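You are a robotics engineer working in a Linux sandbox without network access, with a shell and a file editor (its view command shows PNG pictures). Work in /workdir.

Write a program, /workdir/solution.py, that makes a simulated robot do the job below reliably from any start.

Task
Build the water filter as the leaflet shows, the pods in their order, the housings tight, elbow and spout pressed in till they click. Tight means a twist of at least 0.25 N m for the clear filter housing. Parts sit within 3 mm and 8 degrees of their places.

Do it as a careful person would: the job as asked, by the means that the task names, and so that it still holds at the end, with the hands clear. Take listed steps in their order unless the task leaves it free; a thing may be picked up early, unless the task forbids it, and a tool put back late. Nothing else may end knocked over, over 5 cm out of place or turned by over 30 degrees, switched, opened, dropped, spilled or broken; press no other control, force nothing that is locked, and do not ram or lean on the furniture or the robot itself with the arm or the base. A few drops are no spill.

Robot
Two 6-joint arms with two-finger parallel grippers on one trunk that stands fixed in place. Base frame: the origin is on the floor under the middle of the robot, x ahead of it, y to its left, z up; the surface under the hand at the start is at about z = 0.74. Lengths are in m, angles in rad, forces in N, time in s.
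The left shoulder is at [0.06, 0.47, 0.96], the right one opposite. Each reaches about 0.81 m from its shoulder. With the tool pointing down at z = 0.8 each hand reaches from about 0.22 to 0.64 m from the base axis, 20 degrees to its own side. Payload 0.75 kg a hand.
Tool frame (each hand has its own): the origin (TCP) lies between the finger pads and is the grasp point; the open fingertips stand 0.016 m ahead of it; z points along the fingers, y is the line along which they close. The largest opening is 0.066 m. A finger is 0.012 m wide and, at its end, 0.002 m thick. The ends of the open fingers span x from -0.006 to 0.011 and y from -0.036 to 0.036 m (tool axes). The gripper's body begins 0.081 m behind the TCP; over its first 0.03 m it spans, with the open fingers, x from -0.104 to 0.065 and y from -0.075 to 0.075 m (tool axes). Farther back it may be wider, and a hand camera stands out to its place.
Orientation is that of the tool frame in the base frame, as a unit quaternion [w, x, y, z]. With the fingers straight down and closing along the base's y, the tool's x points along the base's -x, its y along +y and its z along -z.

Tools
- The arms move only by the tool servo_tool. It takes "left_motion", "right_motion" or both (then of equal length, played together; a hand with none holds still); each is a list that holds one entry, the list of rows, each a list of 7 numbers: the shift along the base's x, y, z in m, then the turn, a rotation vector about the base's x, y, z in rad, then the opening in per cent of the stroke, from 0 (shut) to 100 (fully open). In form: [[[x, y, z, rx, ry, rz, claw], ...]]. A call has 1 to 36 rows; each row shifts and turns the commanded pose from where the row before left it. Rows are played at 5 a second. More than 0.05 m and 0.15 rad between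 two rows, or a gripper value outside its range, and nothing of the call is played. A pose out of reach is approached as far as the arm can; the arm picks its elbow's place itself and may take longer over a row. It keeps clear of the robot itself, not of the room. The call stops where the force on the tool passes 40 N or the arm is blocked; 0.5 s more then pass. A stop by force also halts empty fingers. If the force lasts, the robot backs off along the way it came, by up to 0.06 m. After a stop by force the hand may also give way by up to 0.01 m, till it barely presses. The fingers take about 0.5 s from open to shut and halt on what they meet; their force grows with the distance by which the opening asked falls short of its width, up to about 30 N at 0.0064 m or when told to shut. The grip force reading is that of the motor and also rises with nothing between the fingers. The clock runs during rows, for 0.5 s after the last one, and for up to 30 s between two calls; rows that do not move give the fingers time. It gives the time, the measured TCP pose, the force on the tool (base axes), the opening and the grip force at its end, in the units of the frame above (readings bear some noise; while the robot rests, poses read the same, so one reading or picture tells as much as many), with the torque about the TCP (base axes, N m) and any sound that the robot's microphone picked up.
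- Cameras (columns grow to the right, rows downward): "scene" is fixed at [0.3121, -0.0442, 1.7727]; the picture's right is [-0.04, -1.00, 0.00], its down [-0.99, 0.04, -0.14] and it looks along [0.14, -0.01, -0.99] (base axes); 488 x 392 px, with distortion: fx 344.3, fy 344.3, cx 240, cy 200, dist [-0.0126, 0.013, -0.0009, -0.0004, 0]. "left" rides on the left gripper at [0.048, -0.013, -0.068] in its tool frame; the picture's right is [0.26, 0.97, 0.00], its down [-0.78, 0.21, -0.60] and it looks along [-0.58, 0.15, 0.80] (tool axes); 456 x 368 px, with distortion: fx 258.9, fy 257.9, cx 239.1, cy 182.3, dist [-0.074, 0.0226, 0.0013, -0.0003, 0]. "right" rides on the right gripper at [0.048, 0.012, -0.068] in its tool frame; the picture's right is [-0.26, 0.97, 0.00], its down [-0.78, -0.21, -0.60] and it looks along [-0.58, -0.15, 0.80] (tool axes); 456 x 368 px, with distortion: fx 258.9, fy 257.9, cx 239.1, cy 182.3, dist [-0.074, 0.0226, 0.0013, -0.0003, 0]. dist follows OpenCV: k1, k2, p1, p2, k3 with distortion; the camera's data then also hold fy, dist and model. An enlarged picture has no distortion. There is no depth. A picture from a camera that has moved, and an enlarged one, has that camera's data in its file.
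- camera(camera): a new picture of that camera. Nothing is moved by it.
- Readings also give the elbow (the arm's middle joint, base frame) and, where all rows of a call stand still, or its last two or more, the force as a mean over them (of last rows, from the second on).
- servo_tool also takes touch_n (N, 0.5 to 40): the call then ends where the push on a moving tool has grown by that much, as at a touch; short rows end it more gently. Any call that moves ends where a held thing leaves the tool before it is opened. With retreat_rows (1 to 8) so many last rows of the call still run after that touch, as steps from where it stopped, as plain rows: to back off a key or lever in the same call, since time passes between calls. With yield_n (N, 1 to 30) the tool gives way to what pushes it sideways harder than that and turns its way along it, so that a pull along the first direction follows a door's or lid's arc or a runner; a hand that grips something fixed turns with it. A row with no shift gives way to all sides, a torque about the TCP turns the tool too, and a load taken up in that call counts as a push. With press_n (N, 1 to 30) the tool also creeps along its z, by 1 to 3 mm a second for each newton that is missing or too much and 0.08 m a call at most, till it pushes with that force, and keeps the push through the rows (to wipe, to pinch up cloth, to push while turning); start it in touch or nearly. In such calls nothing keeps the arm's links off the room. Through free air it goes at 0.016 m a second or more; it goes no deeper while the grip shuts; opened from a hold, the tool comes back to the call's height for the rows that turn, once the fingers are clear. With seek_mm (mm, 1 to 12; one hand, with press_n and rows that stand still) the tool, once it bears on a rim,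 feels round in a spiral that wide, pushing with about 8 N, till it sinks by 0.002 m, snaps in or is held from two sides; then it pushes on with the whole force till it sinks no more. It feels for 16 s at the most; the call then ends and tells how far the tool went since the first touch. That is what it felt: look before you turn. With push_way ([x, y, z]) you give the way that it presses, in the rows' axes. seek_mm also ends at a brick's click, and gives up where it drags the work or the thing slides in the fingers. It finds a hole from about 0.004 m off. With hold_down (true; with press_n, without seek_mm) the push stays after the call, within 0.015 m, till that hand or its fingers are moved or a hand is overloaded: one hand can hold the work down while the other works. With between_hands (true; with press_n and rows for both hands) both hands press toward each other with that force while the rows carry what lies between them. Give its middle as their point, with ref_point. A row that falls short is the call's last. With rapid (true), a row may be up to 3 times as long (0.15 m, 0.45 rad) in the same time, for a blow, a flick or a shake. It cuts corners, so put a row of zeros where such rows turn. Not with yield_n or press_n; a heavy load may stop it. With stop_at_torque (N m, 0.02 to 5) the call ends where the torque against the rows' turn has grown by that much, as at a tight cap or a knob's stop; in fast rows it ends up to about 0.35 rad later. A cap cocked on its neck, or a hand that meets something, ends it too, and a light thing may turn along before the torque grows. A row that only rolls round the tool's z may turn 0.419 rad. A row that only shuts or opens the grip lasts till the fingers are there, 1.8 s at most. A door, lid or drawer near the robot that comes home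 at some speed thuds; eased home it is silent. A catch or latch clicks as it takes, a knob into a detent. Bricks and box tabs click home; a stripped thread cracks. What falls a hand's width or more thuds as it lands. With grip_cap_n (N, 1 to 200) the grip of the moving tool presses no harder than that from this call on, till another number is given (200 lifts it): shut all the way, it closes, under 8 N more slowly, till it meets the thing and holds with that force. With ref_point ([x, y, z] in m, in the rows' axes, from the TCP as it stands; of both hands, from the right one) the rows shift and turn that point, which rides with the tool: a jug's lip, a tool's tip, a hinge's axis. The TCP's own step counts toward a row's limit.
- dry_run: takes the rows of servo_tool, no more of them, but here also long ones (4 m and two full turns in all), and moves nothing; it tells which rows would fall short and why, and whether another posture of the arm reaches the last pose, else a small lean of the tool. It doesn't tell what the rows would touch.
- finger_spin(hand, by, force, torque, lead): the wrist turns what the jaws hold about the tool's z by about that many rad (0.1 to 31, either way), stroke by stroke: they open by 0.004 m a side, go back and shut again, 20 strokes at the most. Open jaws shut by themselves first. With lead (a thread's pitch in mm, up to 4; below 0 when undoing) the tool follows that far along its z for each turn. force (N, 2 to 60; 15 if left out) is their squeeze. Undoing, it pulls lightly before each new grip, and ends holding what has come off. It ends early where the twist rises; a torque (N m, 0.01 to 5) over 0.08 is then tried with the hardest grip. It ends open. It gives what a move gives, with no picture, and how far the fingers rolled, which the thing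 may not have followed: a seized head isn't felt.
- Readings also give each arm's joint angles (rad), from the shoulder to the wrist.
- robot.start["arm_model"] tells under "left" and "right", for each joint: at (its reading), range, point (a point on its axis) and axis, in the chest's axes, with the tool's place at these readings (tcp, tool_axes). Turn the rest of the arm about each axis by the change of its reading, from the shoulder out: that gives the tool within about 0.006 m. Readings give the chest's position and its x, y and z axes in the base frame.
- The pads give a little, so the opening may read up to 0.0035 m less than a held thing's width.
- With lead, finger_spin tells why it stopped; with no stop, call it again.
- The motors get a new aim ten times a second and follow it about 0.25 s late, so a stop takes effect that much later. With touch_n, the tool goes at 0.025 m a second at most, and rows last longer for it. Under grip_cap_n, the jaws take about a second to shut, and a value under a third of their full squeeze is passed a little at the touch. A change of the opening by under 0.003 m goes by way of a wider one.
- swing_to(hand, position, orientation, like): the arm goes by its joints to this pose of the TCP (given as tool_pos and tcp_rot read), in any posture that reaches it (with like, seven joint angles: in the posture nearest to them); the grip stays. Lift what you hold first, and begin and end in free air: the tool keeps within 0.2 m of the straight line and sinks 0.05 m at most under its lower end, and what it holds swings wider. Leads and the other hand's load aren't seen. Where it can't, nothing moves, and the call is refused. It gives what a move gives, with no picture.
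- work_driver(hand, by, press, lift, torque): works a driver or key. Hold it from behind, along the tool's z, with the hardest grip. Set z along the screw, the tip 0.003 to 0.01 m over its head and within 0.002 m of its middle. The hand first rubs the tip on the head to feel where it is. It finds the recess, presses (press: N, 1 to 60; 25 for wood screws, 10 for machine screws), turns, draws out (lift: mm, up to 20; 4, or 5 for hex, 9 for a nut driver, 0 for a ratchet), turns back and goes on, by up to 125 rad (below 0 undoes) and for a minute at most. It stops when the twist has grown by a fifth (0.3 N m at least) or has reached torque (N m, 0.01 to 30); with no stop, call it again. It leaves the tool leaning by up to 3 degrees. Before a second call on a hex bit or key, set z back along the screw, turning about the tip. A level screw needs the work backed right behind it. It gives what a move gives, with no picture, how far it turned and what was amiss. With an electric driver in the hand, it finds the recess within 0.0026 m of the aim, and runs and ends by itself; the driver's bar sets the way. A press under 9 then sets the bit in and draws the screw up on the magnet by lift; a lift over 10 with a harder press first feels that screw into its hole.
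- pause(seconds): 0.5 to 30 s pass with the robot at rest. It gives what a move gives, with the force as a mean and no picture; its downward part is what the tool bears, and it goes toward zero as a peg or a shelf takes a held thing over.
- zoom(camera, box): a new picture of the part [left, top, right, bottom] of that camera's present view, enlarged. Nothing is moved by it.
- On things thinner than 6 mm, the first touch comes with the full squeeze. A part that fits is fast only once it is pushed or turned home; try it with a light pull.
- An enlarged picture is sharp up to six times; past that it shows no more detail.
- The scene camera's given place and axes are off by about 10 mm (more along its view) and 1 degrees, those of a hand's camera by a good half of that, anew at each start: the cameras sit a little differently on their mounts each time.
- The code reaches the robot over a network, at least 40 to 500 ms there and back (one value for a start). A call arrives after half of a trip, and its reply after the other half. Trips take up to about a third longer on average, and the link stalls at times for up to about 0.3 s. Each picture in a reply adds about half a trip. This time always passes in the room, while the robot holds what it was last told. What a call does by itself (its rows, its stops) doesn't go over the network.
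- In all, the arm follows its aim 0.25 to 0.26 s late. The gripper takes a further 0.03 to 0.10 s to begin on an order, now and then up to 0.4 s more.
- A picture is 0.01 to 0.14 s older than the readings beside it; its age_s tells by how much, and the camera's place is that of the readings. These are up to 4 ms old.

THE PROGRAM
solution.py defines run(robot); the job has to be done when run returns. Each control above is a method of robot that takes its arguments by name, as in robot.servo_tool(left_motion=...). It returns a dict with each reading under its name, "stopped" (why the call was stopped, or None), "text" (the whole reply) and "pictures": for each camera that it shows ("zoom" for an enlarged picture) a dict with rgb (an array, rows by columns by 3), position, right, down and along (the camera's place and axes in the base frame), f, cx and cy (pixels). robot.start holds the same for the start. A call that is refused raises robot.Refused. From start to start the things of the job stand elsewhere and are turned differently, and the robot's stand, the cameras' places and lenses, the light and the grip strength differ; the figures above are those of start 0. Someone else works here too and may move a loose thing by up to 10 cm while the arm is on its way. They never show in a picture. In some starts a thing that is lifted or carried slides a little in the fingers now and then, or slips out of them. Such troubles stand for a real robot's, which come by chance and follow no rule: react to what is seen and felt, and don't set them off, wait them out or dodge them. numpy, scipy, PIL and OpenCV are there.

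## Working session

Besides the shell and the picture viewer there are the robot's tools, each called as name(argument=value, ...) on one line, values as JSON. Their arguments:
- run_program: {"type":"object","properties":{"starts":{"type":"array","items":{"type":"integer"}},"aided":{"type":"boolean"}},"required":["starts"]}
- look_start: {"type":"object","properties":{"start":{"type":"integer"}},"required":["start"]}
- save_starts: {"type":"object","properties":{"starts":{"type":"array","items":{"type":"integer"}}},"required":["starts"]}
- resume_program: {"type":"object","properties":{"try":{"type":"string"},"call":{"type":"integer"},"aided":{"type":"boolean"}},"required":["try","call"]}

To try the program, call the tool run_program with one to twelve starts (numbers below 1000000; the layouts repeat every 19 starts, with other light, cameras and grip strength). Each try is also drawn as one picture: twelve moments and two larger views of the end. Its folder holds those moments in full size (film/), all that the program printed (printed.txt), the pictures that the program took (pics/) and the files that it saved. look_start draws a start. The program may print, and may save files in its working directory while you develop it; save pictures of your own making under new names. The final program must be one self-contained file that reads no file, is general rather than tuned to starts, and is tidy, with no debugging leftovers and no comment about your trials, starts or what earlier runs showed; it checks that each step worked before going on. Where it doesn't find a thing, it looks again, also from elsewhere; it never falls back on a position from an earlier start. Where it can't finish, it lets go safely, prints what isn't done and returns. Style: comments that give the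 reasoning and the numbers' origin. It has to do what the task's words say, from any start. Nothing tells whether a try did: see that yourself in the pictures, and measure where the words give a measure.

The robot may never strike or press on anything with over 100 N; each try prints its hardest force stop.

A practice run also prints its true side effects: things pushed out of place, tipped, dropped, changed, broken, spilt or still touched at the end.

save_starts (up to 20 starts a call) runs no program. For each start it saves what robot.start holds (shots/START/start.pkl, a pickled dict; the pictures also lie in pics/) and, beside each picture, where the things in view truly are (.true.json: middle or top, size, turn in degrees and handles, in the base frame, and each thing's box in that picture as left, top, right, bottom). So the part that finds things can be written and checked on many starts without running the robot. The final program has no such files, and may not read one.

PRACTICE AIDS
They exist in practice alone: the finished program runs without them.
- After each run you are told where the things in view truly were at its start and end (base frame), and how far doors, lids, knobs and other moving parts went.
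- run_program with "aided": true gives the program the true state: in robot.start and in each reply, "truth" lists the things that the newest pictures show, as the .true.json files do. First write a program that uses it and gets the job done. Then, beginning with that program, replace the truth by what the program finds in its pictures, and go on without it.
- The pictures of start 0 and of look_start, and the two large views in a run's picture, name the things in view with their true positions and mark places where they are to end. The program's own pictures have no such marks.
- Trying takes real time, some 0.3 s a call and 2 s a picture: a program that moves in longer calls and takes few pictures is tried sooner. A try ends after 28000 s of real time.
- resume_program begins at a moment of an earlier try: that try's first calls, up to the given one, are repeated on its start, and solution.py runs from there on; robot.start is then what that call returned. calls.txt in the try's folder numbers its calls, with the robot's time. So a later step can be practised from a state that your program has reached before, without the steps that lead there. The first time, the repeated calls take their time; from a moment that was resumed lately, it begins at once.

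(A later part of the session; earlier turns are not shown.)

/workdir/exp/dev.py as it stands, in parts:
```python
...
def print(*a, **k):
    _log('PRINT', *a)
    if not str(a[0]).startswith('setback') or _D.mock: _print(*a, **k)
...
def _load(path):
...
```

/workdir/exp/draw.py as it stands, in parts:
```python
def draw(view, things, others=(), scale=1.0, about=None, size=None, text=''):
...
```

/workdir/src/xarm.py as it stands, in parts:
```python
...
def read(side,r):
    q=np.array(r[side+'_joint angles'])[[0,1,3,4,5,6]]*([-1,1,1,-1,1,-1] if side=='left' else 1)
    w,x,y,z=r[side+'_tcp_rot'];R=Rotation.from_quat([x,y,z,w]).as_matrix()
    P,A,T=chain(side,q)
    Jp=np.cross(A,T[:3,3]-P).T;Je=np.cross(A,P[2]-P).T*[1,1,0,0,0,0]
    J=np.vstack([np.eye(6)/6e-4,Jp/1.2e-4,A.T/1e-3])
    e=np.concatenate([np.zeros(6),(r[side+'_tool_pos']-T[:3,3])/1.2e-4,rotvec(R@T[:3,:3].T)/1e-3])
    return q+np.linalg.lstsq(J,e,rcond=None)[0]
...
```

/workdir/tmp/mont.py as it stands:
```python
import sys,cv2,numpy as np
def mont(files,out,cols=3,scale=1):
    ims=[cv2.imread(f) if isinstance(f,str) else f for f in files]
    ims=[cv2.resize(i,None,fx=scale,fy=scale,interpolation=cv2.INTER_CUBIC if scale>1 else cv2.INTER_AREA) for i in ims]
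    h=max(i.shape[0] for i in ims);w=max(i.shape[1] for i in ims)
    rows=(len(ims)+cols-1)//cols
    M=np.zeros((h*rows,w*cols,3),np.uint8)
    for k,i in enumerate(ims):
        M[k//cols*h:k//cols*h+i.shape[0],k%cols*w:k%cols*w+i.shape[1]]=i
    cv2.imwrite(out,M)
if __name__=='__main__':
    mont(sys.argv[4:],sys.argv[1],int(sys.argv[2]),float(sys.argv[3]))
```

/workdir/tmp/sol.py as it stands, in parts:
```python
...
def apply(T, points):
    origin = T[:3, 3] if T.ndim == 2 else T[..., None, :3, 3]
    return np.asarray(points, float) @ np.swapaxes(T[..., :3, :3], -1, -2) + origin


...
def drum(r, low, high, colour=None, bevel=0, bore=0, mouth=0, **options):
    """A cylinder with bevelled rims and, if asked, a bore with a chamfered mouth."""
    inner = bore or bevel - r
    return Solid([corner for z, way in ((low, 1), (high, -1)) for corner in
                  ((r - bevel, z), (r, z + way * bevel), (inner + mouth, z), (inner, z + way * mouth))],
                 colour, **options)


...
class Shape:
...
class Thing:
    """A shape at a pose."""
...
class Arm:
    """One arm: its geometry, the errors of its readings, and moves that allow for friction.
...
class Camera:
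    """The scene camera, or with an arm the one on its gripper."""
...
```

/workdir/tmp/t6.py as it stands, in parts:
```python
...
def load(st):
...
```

```bash
cd /workdir && cat > tmp/w.py <<'EOF'
exec(open('/workdir/tmp/dl.py').read())
out=_load(sorted(glob.glob('runs/*/out.pkl'))[-1]);ims=[]
for v,B,T,M in out:
    print(M[:3,3]*1e3)
    ims.append(draw(v,B+[Thing(Shape('c',[drum(1,0,1)]),T@M)],scale=800,about=apply(T,[.02,0,-.06]),size=.19))
mont(ims,'tmp/a.png',2)
import pickle
for st in range(19):
    class R:start=pickle.load(open(f'shots/{st}/start.pkl','rb'))
    print(st,[Camera(R,h,Arm(R,h)).mount[:3,3]*1e3 for h in('left','right')]) if st<6 else 0
EOF
python tmp/w.py
```

```text
[ 46.   12.7 -70.8]
[ 46.   12.7 -70.8]
[ 56.3 -20.2 -80.4]
[ 56.3 -20.2 -80.4]
0 [array([ 47.5, -12. , -66.8]), array([ 46.2,  13. , -68.2])]
1 [array([ 46.9, -12.7, -67.3]), array([ 47.1,  11.7, -68.2])]
2 [array([ 45.2, -12.3, -63.2]), array([ 48.3,  12.9, -68.2])]
3 [array([ 47.8, -13.4, -66.8]), array([ 48.8,  13.4, -68.2])]
4 [array([ 47.6, -13.4, -67.3]), array([ 49. ,  12.7, -68.2])]
5 [array([ 47.3, -12.1, -66.6]), array([ 46.2,  11.7, -68.5])]
```

View /workdir/tmp/a.png

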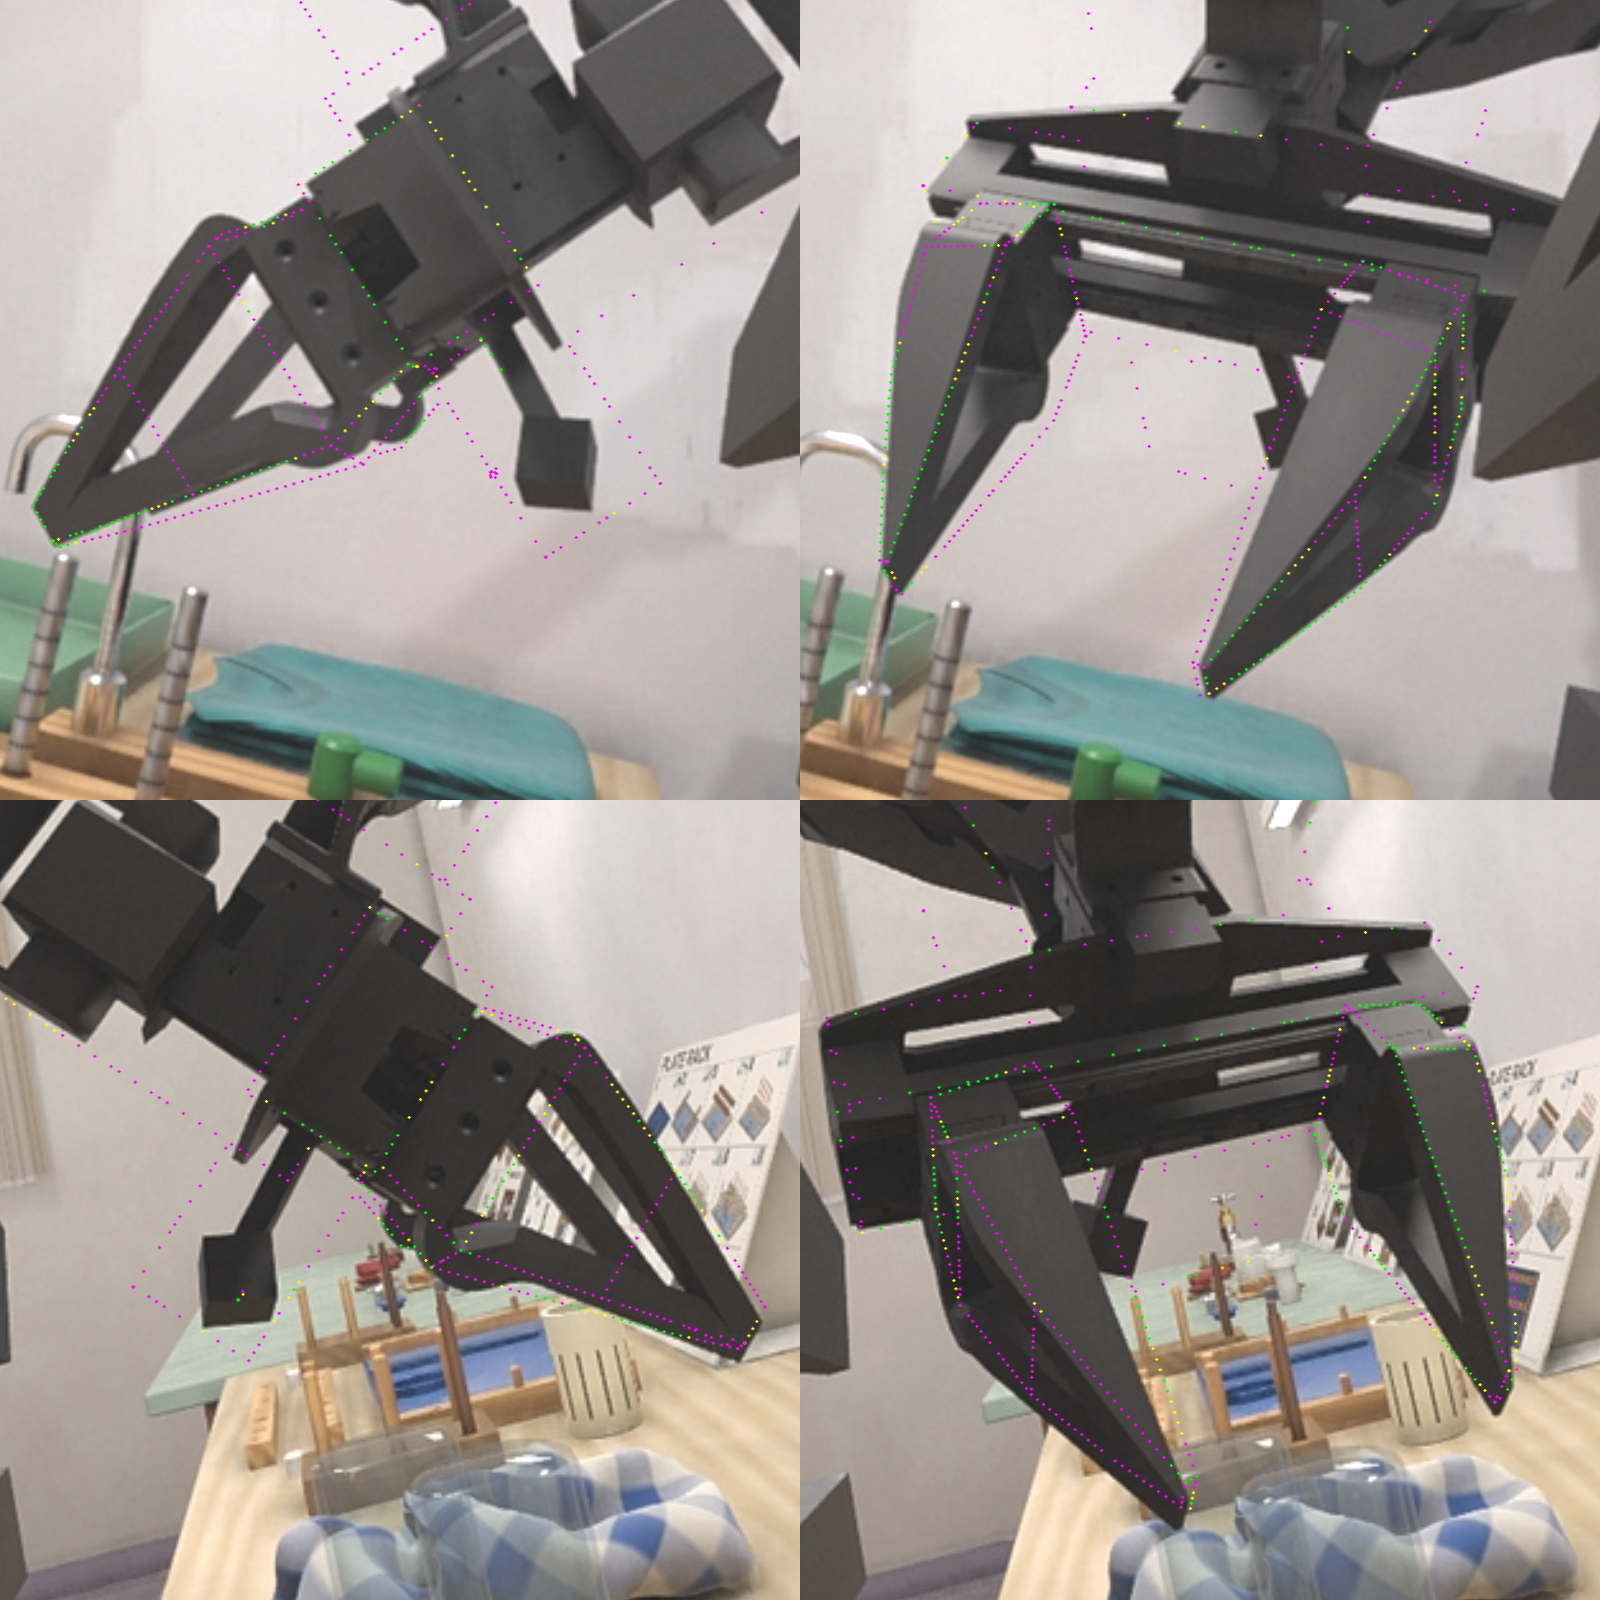

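```bash
cd /workdir; ls; wc -l parts/*
```

```text
build.py
exp
parts
pics
runs
shots
solution.py
src
start0
tmp
  107 parts/10_maths.py
  153 parts/20_shapes.py
  103 parts/25_kit.py
  263 parts/30_vision.py
  194 parts/40_arm.py
   66 parts/45_cameras.py
  200 parts/50_world.py
  194 parts/60_planning.py
  267 parts/70_hand.py
  262 parts/80_job.py
 1809 total
```

```bash
cd /workdir; cat parts/10_maths.py parts/20_shapes.py parts/25_kit.py
```

```text
"""Builds the three-stage water filter with two arms."""
from collections import namedtuple
from copy import copy
from functools import cache
from itertools import combinations

import cv2
import numpy as np
from scipy.optimize import least_squares
from scipy.spatial import ConvexHull, cKDTree
from scipy.spatial.transform import Rotation

X, Y, Z = np.eye(3)
MM = 1e-3
DEG = np.pi / 180


class Setback(Exception):
    """A step went wrong; the caller looks again and has another go."""


# ---------------------------------------------------------------- poses
# A pose is a 4x4 matrix. All helpers also take stacks of their arguments.

def norm(v):
    return np.sqrt(np.sum(np.square(v), -1))


def unit(v):
    v = np.asarray(v, float)
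    return v / (norm(v)[..., None] + 1e-12)


def wrap(angle):
    return (angle + np.pi) % (2 * np.pi) - np.pi


def rot(vector):
    vector = np.asarray(vector, float)
    return Rotation.from_rotvec(vector.reshape(-1, 3)).as_matrix().reshape(vector.shape + (3,))


def rotvec(R):
    return Rotation.from_matrix(R[..., :3, :3]).as_rotvec()


def pose(R=np.eye(3), p=(0, 0, 0)):
    T = np.zeros(np.broadcast_shapes(np.shape(R)[:-2], np.shape(p)[:-1]) + (4, 4))
    T[..., :3, :3], T[..., :3, 3], T[..., 3, 3] = R, p, 1
    return T


def shift(p):
    return pose(p=p)


def turn(axis, angle):
    return pose(rot(np.multiply.outer(angle, axis)))


def inv(T):
    R = np.swapaxes(T[..., :3, :3], -1, -2)
    return pose(R, -(R @ T[..., :3, 3:])[..., 0])


def apply(T, points):
    origin = T[:3, 3] if T.ndim == 2 else T[..., None, :3, 3]
    return np.asarray(points, float) @ np.swapaxes(T[..., :3, :3], -1, -2) + origin


def nudged(T, step):
    """T shifted by step[:3] and turned about its own origin by step[3:], in base axes."""
    step = np.asarray(step, float)
    return pose(rot(step[..., 3:]) @ T[..., :3, :3], T[..., :3, 3] + step[..., :3])


def step_between(A, B):
    return np.concatenate([(B - A)[..., :3, 3], rotvec(B @ inv(A))], -1)


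def swivel(T, point, vector):
    """T turned by a rotation vector about a point."""
    return shift(point) @ pose(rot(vector)) @ shift(-np.asarray(point)) @ T


def angle_between(a, b):
    return np.arctan2(norm(np.cross(a, b)), np.sum(a * b, -1))


def arc(a, b):
    """The shortest rotation vector that takes direction a to direction b."""
    axis = np.cross(a, b)
    return (unit(axis) if norm(axis) > 1e-9 else X) * angle_between(a, b)


def along(axis, p=(0, 0, 0)):
    """A pose at p whose z is the given axis."""
    return pose(rot(arc(Z, unit(axis))), p)


def leaning(heading, tilt, roll=0.0):
    """Tool pose whose fingers point down, raised by tilt toward the heading."""
    return turn(Z, heading) @ turn(Y, np.pi - np.asarray(tilt)) @ turn(Z, roll)


def grid(*axes):
    return np.stack(np.meshgrid(*axes, indexing="ij"), -1).reshape(-1, len(axes))
# ---------------------------------------------------------------- shapes
# One description of each thing serves to recognise it, to tell what it hides
# from a camera and to keep the arms off it. Sizes are given in millimetres.

class Solid:
    """A convex block from its corners (x, y, z), or a body turned about z from a convex section (r, z).

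    shows names the edges that pictures have of it: "all", "outline", "sides" or None.
    """

    def __init__(self, corners, colour=None, at=np.eye(4), shows="all", opaque=True):
        hull = ConvexHull(np.array(corners, float) * MM)
        self.hull, self.corners = hull, hull.points[hull.vertices]
        self.faces = np.unique(hull.equations.round(7), axis=0)
        self.turned = self.corners.shape[1] == 2
        self.colour, self.at, self.back, self.shows, self.opaque = colour, at, inv(at), shows, opaque
        self.creases = self.rims() if self.turned else self.ridges()

    def moved(self, T):
        twin = copy(self)
        twin.at, twin.back = T @ self.at, inv(T @ self.at)
        return twin

    def distance(self, points):
        """Negative inside; outside it errs only on the short side."""
        p = apply(self.back, points)
        if self.turned:
            p = np.stack([np.hypot(p[:, 0], p[:, 1]), p[:, 2]], -1)
        planes = (self.faces[:, :-1] @ p.T + self.faces[:, -1:]).max(0)
        box = norm(p - np.clip(p, self.hull.min_bound, self.hull.max_bound))
        return np.where(planes > 0, np.maximum(planes, box), planes)

    def rims(self):
        """Samples of the edges: place, direction and the normals of the two faces that meet there."""
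        sides = unit(np.roll(self.corners, -1, 0) - self.corners)
        found = []
        for (r, z), before, after in zip(self.corners, np.roll(sides, 1, 0), sides):
            if r > 0:
                out = spokes(r, 1.2 * MM)
                found.append(np.stack([r * out + z * Z, np.cross(Z, out),
                                       before[1] * out - before[0] * Z, after[1] * out - after[0] * Z], 1))
        return np.concatenate(found)

    def ridges(self):
        hull, found = self.hull, []
        for i, neighbours in enumerate(hull.neighbors):
            for j in neighbours[neighbours > i]:
                normals = hull.equations[[i, j], :3]
                if normals[0] @ normals[1] < 0.99:
                    a, b = hull.points[np.intersect1d(hull.simplices[i], hull.simplices[j])]
                    found.append(np.stack(np.broadcast_arrays(dotted(a, b, 2 * MM), unit(b - a), *normals), 1))
        return np.concatenate(found)

    def edges(self, eye):
        """Place, direction and outward side of the edges that face an eye."""
        eye = apply(self.back, eye)
        place, way, first, second = np.moveaxis(self.creases, 1, 0)
        a, b = (np.sum((eye - place) * normal, 1) > 0 for normal in (first, second))
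        keep = {"all": a | b, "outline": a ^ b}.get(self.shows, np.zeros_like(a))
        found = [np.stack([place, way, first + second], 1)[keep]]
        r = self.hull.max_bound[0]
        heights = self.corners[self.corners[:, 0] == r, 1]
        if self.turned and self.shows and len(heights) == 2 and norm(eye[:2]) > r:
            for angle in np.arctan2(eye[1], eye[0]) + np.array([1, -1]) * np.arccos(r / norm(eye[:2])):
                out = np.cos(angle) * X + np.sin(angle) * Y
                line = dotted(*(r * out + np.outer(heights, Z)), 1.2 * MM)
                found.append(np.stack(np.broadcast_arrays(line, Z, out), 1))
        found = np.concatenate(found) @ self.at[:3, :3].T
        found[:, 0] += self.at[:3, 3]
        return found

    def surface(self, spacing):
        if self.turned:
            section = np.concatenate([dotted(a, b, spacing)[1:]
                                      for a, b in zip(self.corners, np.roll(self.corners, 1, 0))])
            return apply(self.at, np.concatenate([r * spokes(r, spacing) + z * Z for r, z in section if r >= 0]))
        corners = apply(self.at, self.corners)
        points = np.concatenate([corners] + [dotted(a, b, spacing)[1:-1] for a, b in combinations(corners, 2)])
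        return points[self.distance(points) > -0.1 * MM]


def spokes(r, spacing):
    angles = np.linspace(0, 2 * np.pi, 4 * max(2, int(1.6 * r / spacing)), endpoint=False)
    return np.outer(np.cos(angles), X) + np.outer(np.sin(angles), Y)


def dotted(a, b, spacing):
    return np.linspace(a, b, int(norm(b - a) / spacing) + 2)


def block(x, y, z, colour=None, **options):
    return Solid(grid(x, y, z), colour, **options)


def drum(r, low, high, colour=None, bevel=0, bore=0, mouth=0, **options):
    """A cylinder with bevelled rims and, if asked, a bore with a chamfered mouth."""
    inner = bore or bevel - r
    return Solid([corner for z, way in ((low, 1), (high, -1)) for corner in
                  ((r - bevel, z), (r, z + way * bevel), (inner + mouth, z), (inner, z + way * mouth))],
                 colour, **options)


def rod(a, b, r):
    a, b = np.array(a, float), np.array(b, float)
    return drum(r, 0, norm(b - a), at=along(b - a, a * MM), shows="sides")


class Shape:
    def __init__(self, name, solids, spacing=8 * MM):
        self.name, self.solids = name, solids
        points = np.concatenate([solid.surface(spacing) for solid in solids])
        self.surface = points[np.unique((points / (0.4 * spacing)).round(), axis=0, return_index=True)[1]]
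        self.low, self.high = points.min(0), points.max(0)
        self.box, self.middle = grid(*zip(self.low, self.high)), (self.low + self.high) / 2

    def edges(self, eye):
        found = [solid.edges(eye) for solid in self.solids]
        colours = [list(COLOURS).index(solid.colour) for solid in self.solids]
        return np.concatenate(found), np.repeat(colours, [len(edges) for edges in found])


class Thing:
    """A shape at a pose."""

    def __init__(self, shape, T):
        self.shape, self.T = shape, T

    @property
    def middle(self):
        return apply(self.T, self.shape.middle)


def nearby(points, things, reach, opaque=False):
    """For each thing that some of the points may be within reach of: it, those points' numbers and distances."""
    if not len(points) or not things:
        return
    things, columns = list(things), np.ascontiguousarray(points.T)
    boxes = apply(np.array([thing.T for thing in things]), [thing.shape.box for thing in things])
    lows, highs = boxes.min(1) - reach, boxes.max(1) + reach
    for k in np.flatnonzero(np.all((lows < columns.max(1)) & (highs > columns.min(1)), 1)):
        index = np.flatnonzero(np.all((columns > lows[k, :, None]) & (columns < highs[k, :, None]), 0))
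        solids = [solid for solid in things[k].shape.solids if solid.opaque or not opaque]
        if len(index) and solids:
            local = apply(inv(things[k].T), points[index])
            yield things[k], index, np.min([solid.distance(local) for solid in solids], 0)


def gaps(points, things, reach=0.01):
    """Each point's distance from the nearest of the things, up to reach."""
    gap = np.full(len(points), reach)
    for _, index, distance in nearby(points, things, reach):
        gap[index] = np.minimum(gap[index], distance)
    return gap
# ---------------------------------------------------------------- the kit
# Sizes and colours of the kit, as measured in enlarged pictures. A colour is its hue
# and the tolerance on it in degrees, then the ranges of its saturation and of its
# brightness, with the base plate taken as white.
COLOURS = {
    None: (0, 999, -1, 2, -1, 9),
    "red": (8, 11, 0.38, 2, 0.12, 9),
    "orange": (23, 8, 0.56, 2, 0.2, 9),
    "yellow": (48, 9, 0.5, 2, 0.2, 9),
    "green": (125, 30, 0.22, 2, 0.08, 9),
    "blue": (220, 18, 0.28, 2, 0.1, 9),
    "purple": (272, 22, 0.24, 2, 0.1, 9),
    "white": (0, 999, -1, 0.19, 0.33, 9),
    "black": (0, 999, -1, 0.3, -1, 0.4),
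    "wood": (31, 14, 0.25, 0.7, 0.15, 9),
}
# Heights. The plate fixes the frame that all is measured in, so only their differences count.
TABLE_TOP, BOARD_TOP, PLATE_TOP = 0.74, 0.752, 0.7817
STATIONS, PORTS = (90, 0, -90), (152.3, -152.3)   # along the plate, from IN to OUT
BOSS, STEM = 14, 18

PLATE = Shape("base plate", [
    block((-45.4, 45.4), (-175.5, 175.5), (-29.7, 0), "white"),
    *(Solid([(23.5, 0), (23.5, 12), (21.5, BOSS), (7, BOSS), (5.5, 12.5), (5.5, 0)], "white", shift(y * MM * Y))
      for y in STATIONS),
    *(drum(15, 0, 0.1, colour, bore=8.6, at=shift(y * MM * Y), shows="outline")
      for y, colour in zip(PORTS, ("green", "black")))])
BOARD = Shape("board", [block((-168, 168), (-351, 351), (-12, 0), "wood")], 0.05)


class Kind(Shape):
    """A kind of part. Its origin is the middle of its foot, and z points up when it is in place.

    rests: the tilts about its x (degrees) at which it lies still on a flat surface.
    grips: see Grip, the better ones first.
    """

    def __init__(self, name, solids, rests, grips, two_ended=False, pointed=False):
        super().__init__(name, solids)
        self.rests, self.grips, self.two_ended, self.pointed = np.array(rests) * DEG, grips, two_ended, pointed
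        self.length = self.high[2]
        self.anchor = solids[0].surface(4 * MM).mean(0)    # the spot that pictures tell best


# Where the pads take a part: the height on its axis, its width there, how far ahead of the
# TCP that spot lies (the fingers end at 16), the bearings round the axis that the hand can
# come from, and how far the spot is off the axis.
Grip = namedtuple("Grip", "height width ahead bearings aside", defaults=(range(0, 360, 10), 0))

RING = Kind("ring", [Solid([(26 + 2 * np.cos(a), 2 + 2 * np.sin(a)) for a in np.arange(16) * np.pi / 8],
                           "red", shows="outline")], [0], [Grip(2, 56, 11.5), Grip(2.6, 56, 14.5)], two_ended=True)
TUBE = Kind("tube", [drum(5, 0, 103, bevel=1)], [90], [Grip(76, 10, 7), Grip(70, 10, 14.5)], two_ended=True)
CARTRIDGES = [Kind(f"{colour} cartridge", [drum(19.5, 0, 80, colour, 1, 5.5, 2)], [0, 90],
                   [Grip(60, 39, 8), Grip(40, 39, 9)], two_ended=True) for colour in ("white", "black")]
PODS = [Kind(f"{colour} pod", [drum(19.4, 0, 20, colour, 1, 5.5, 2), drum(19.5, 1, 3), drum(19.5, 17, 19)], [0, 90],
             [Grip(12, 39, 10), Grip(13, 39, 13)], two_ended=True) for colour in ("orange", "green", "yellow", "purple")]
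CAP = Kind("cap", [drum(10, 0, 16, "blue", 1), drum(18, 0, 3, "blue")], [0, 122, 180],
           [Grip(11.5, 20, 12), Grip(1.5, 36, 12)])
HOUSING = Kind("housing", [drum(29, 0, 14.5, "white", 0.5, 24),
                           drum(26.8, 12, 113, bevel=2, opaque=False, shows="outline")],
               [0, 91, 180], [Grip(84, 55, 8), Grip(52, 55, 8)])
ELBOW = Kind("elbow", [Solid([(-8, 18), (10, 18), (10, 41), (8, 43), (-8, 43)], "green"), drum(6, 0, 18, "green"),
                       drum(8, 0, 27, "green", 1, 4, at=along(-X, 33.5 * MM * Z))], [90, -90],
             [Grip(33, 20, 9, [*range(-30, 40, 10), *range(150, 220, 10)]), Grip(33.5, 37, 12, (90, -90), -8.5)],
             pointed=True)
BEND = [(0, 0, 42), *((28.5 * np.cos(a) - 28.5, 0, 115 + 28.5 * np.sin(a)) for a in np.linspace(0, np.pi, 9)),
        (-57, 0, 108)]
SPOUT = Kind("spout", [drum(10, 18, 42), drum(6, 0, 18), *(rod(a, b, 4.5) for a, b in zip(BEND, BEND[1:]))],
             [92, -92], [Grip(31, 20, 9), Grip(31, 20, 12)], pointed=True)

RACK = Shape("rack", [block((-76, 76), (-17, 17), (0, 24), "wood")])
BAR = Shape("bar", [block((-36, 36), (-10, 10), (0, 8), "wood")])
PAGE = turn(Y, -61 * DEG)
LEAFLET = Shape("leaflet", [
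    Solid([(x, y, z) for x, z in ((1, -2), (150, 267), (200, -2)) for y in (-209, 209)], shows=None),
    block((1, 308), (-209, 209), (-2, 0), "white", at=PAGE, shows="outline")], 0.05)
# Its printed frame and its view from above tell the sheet's rim from the other lines.
PRINT = [block((11, 98), (-200, 200), (-0.1, 0), "white", at=PAGE, shows="outline"),
         block((32, 69), (-195.5, -57), (-0.1, 0), at=PAGE, shows="outline"),
         *(drum(10.5, -0.1, 0, "white", at=PAGE @ shift(MM * (50.5 * X + y * Y)), shows="outline")
           for y in (-91.5, -127, -162))]
# The table stands in a corner of the room. These two are given from the board's middle.
TABLE = Shape("table", [block((-215, 540), (-700, 700), (-60, -12), shows=None)], 0.5)
WALL = Shape("wall", [block((-700, 540), (-900, -660), (-60, 900), shows=None, opaque=False)], 0.5)
TRUNK = Shape("trunk", [block((-300, 190), (-620, 620), (600, 835), shows=None, opaque=False)], 0.5)
# Cloths and a tray lie on either side of the board; these blocks keep the arms above them.
CLUTTER = Shape("clutter", [block((-200, 400), (395, 700), (-12, 55), shows=None, opaque=False),
                            block((-200, 440), (-700, -354), (-12, 25), shows=None)], 0.5)
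# The holders that the kit comes in, with the places of the parts on them.
HOLDERS = [(RACK, [(TUBE, shift(MM * (x * X + 6 * Z))) for x in (-53, 0, 53)]),
           (RACK, [(ELBOW, shift(MM * (6 * Z - 53 * X))), (SPOUT, shift(MM * (6 * Z + 53 * X)) @ turn(Z, np.pi))]),
           *[(BAR, [(RING, shift(8 * MM * Z))])] * 3]

# The gripper in the tool's frame; a finger is given as z, span in x and thickness, its tip at y = 0.
FINGER = ((16, (-2.5, 8.5), 2), (0, (-9, 14), 10), (-20, (-17, 20), 19), (-50, (-29, 29), 26), (-73, (-22, 22), 26))
FINGERS = [Shape("finger", [Solid([corner for z, xs, thick in FINGER for x in xs for corner in (
    (x, side * 0.05 * (16 - z), z), (0.8 * x, side * thick, z))])], 10 * MM) for side in (1, -1)]
PALM = Shape("palm", [
    block((-20, 20), (-75, 75), (-100, -73)),       # rail
    block((20, 66), (-24, 24), (-100, -71)),        # camera
    block((-42, 30), (-35, 35), (-200, -85)),       # motor and wrist
    block((-118, -40), (-30, 30), (-140, -92))],    # bracket
    18 * MM)
```

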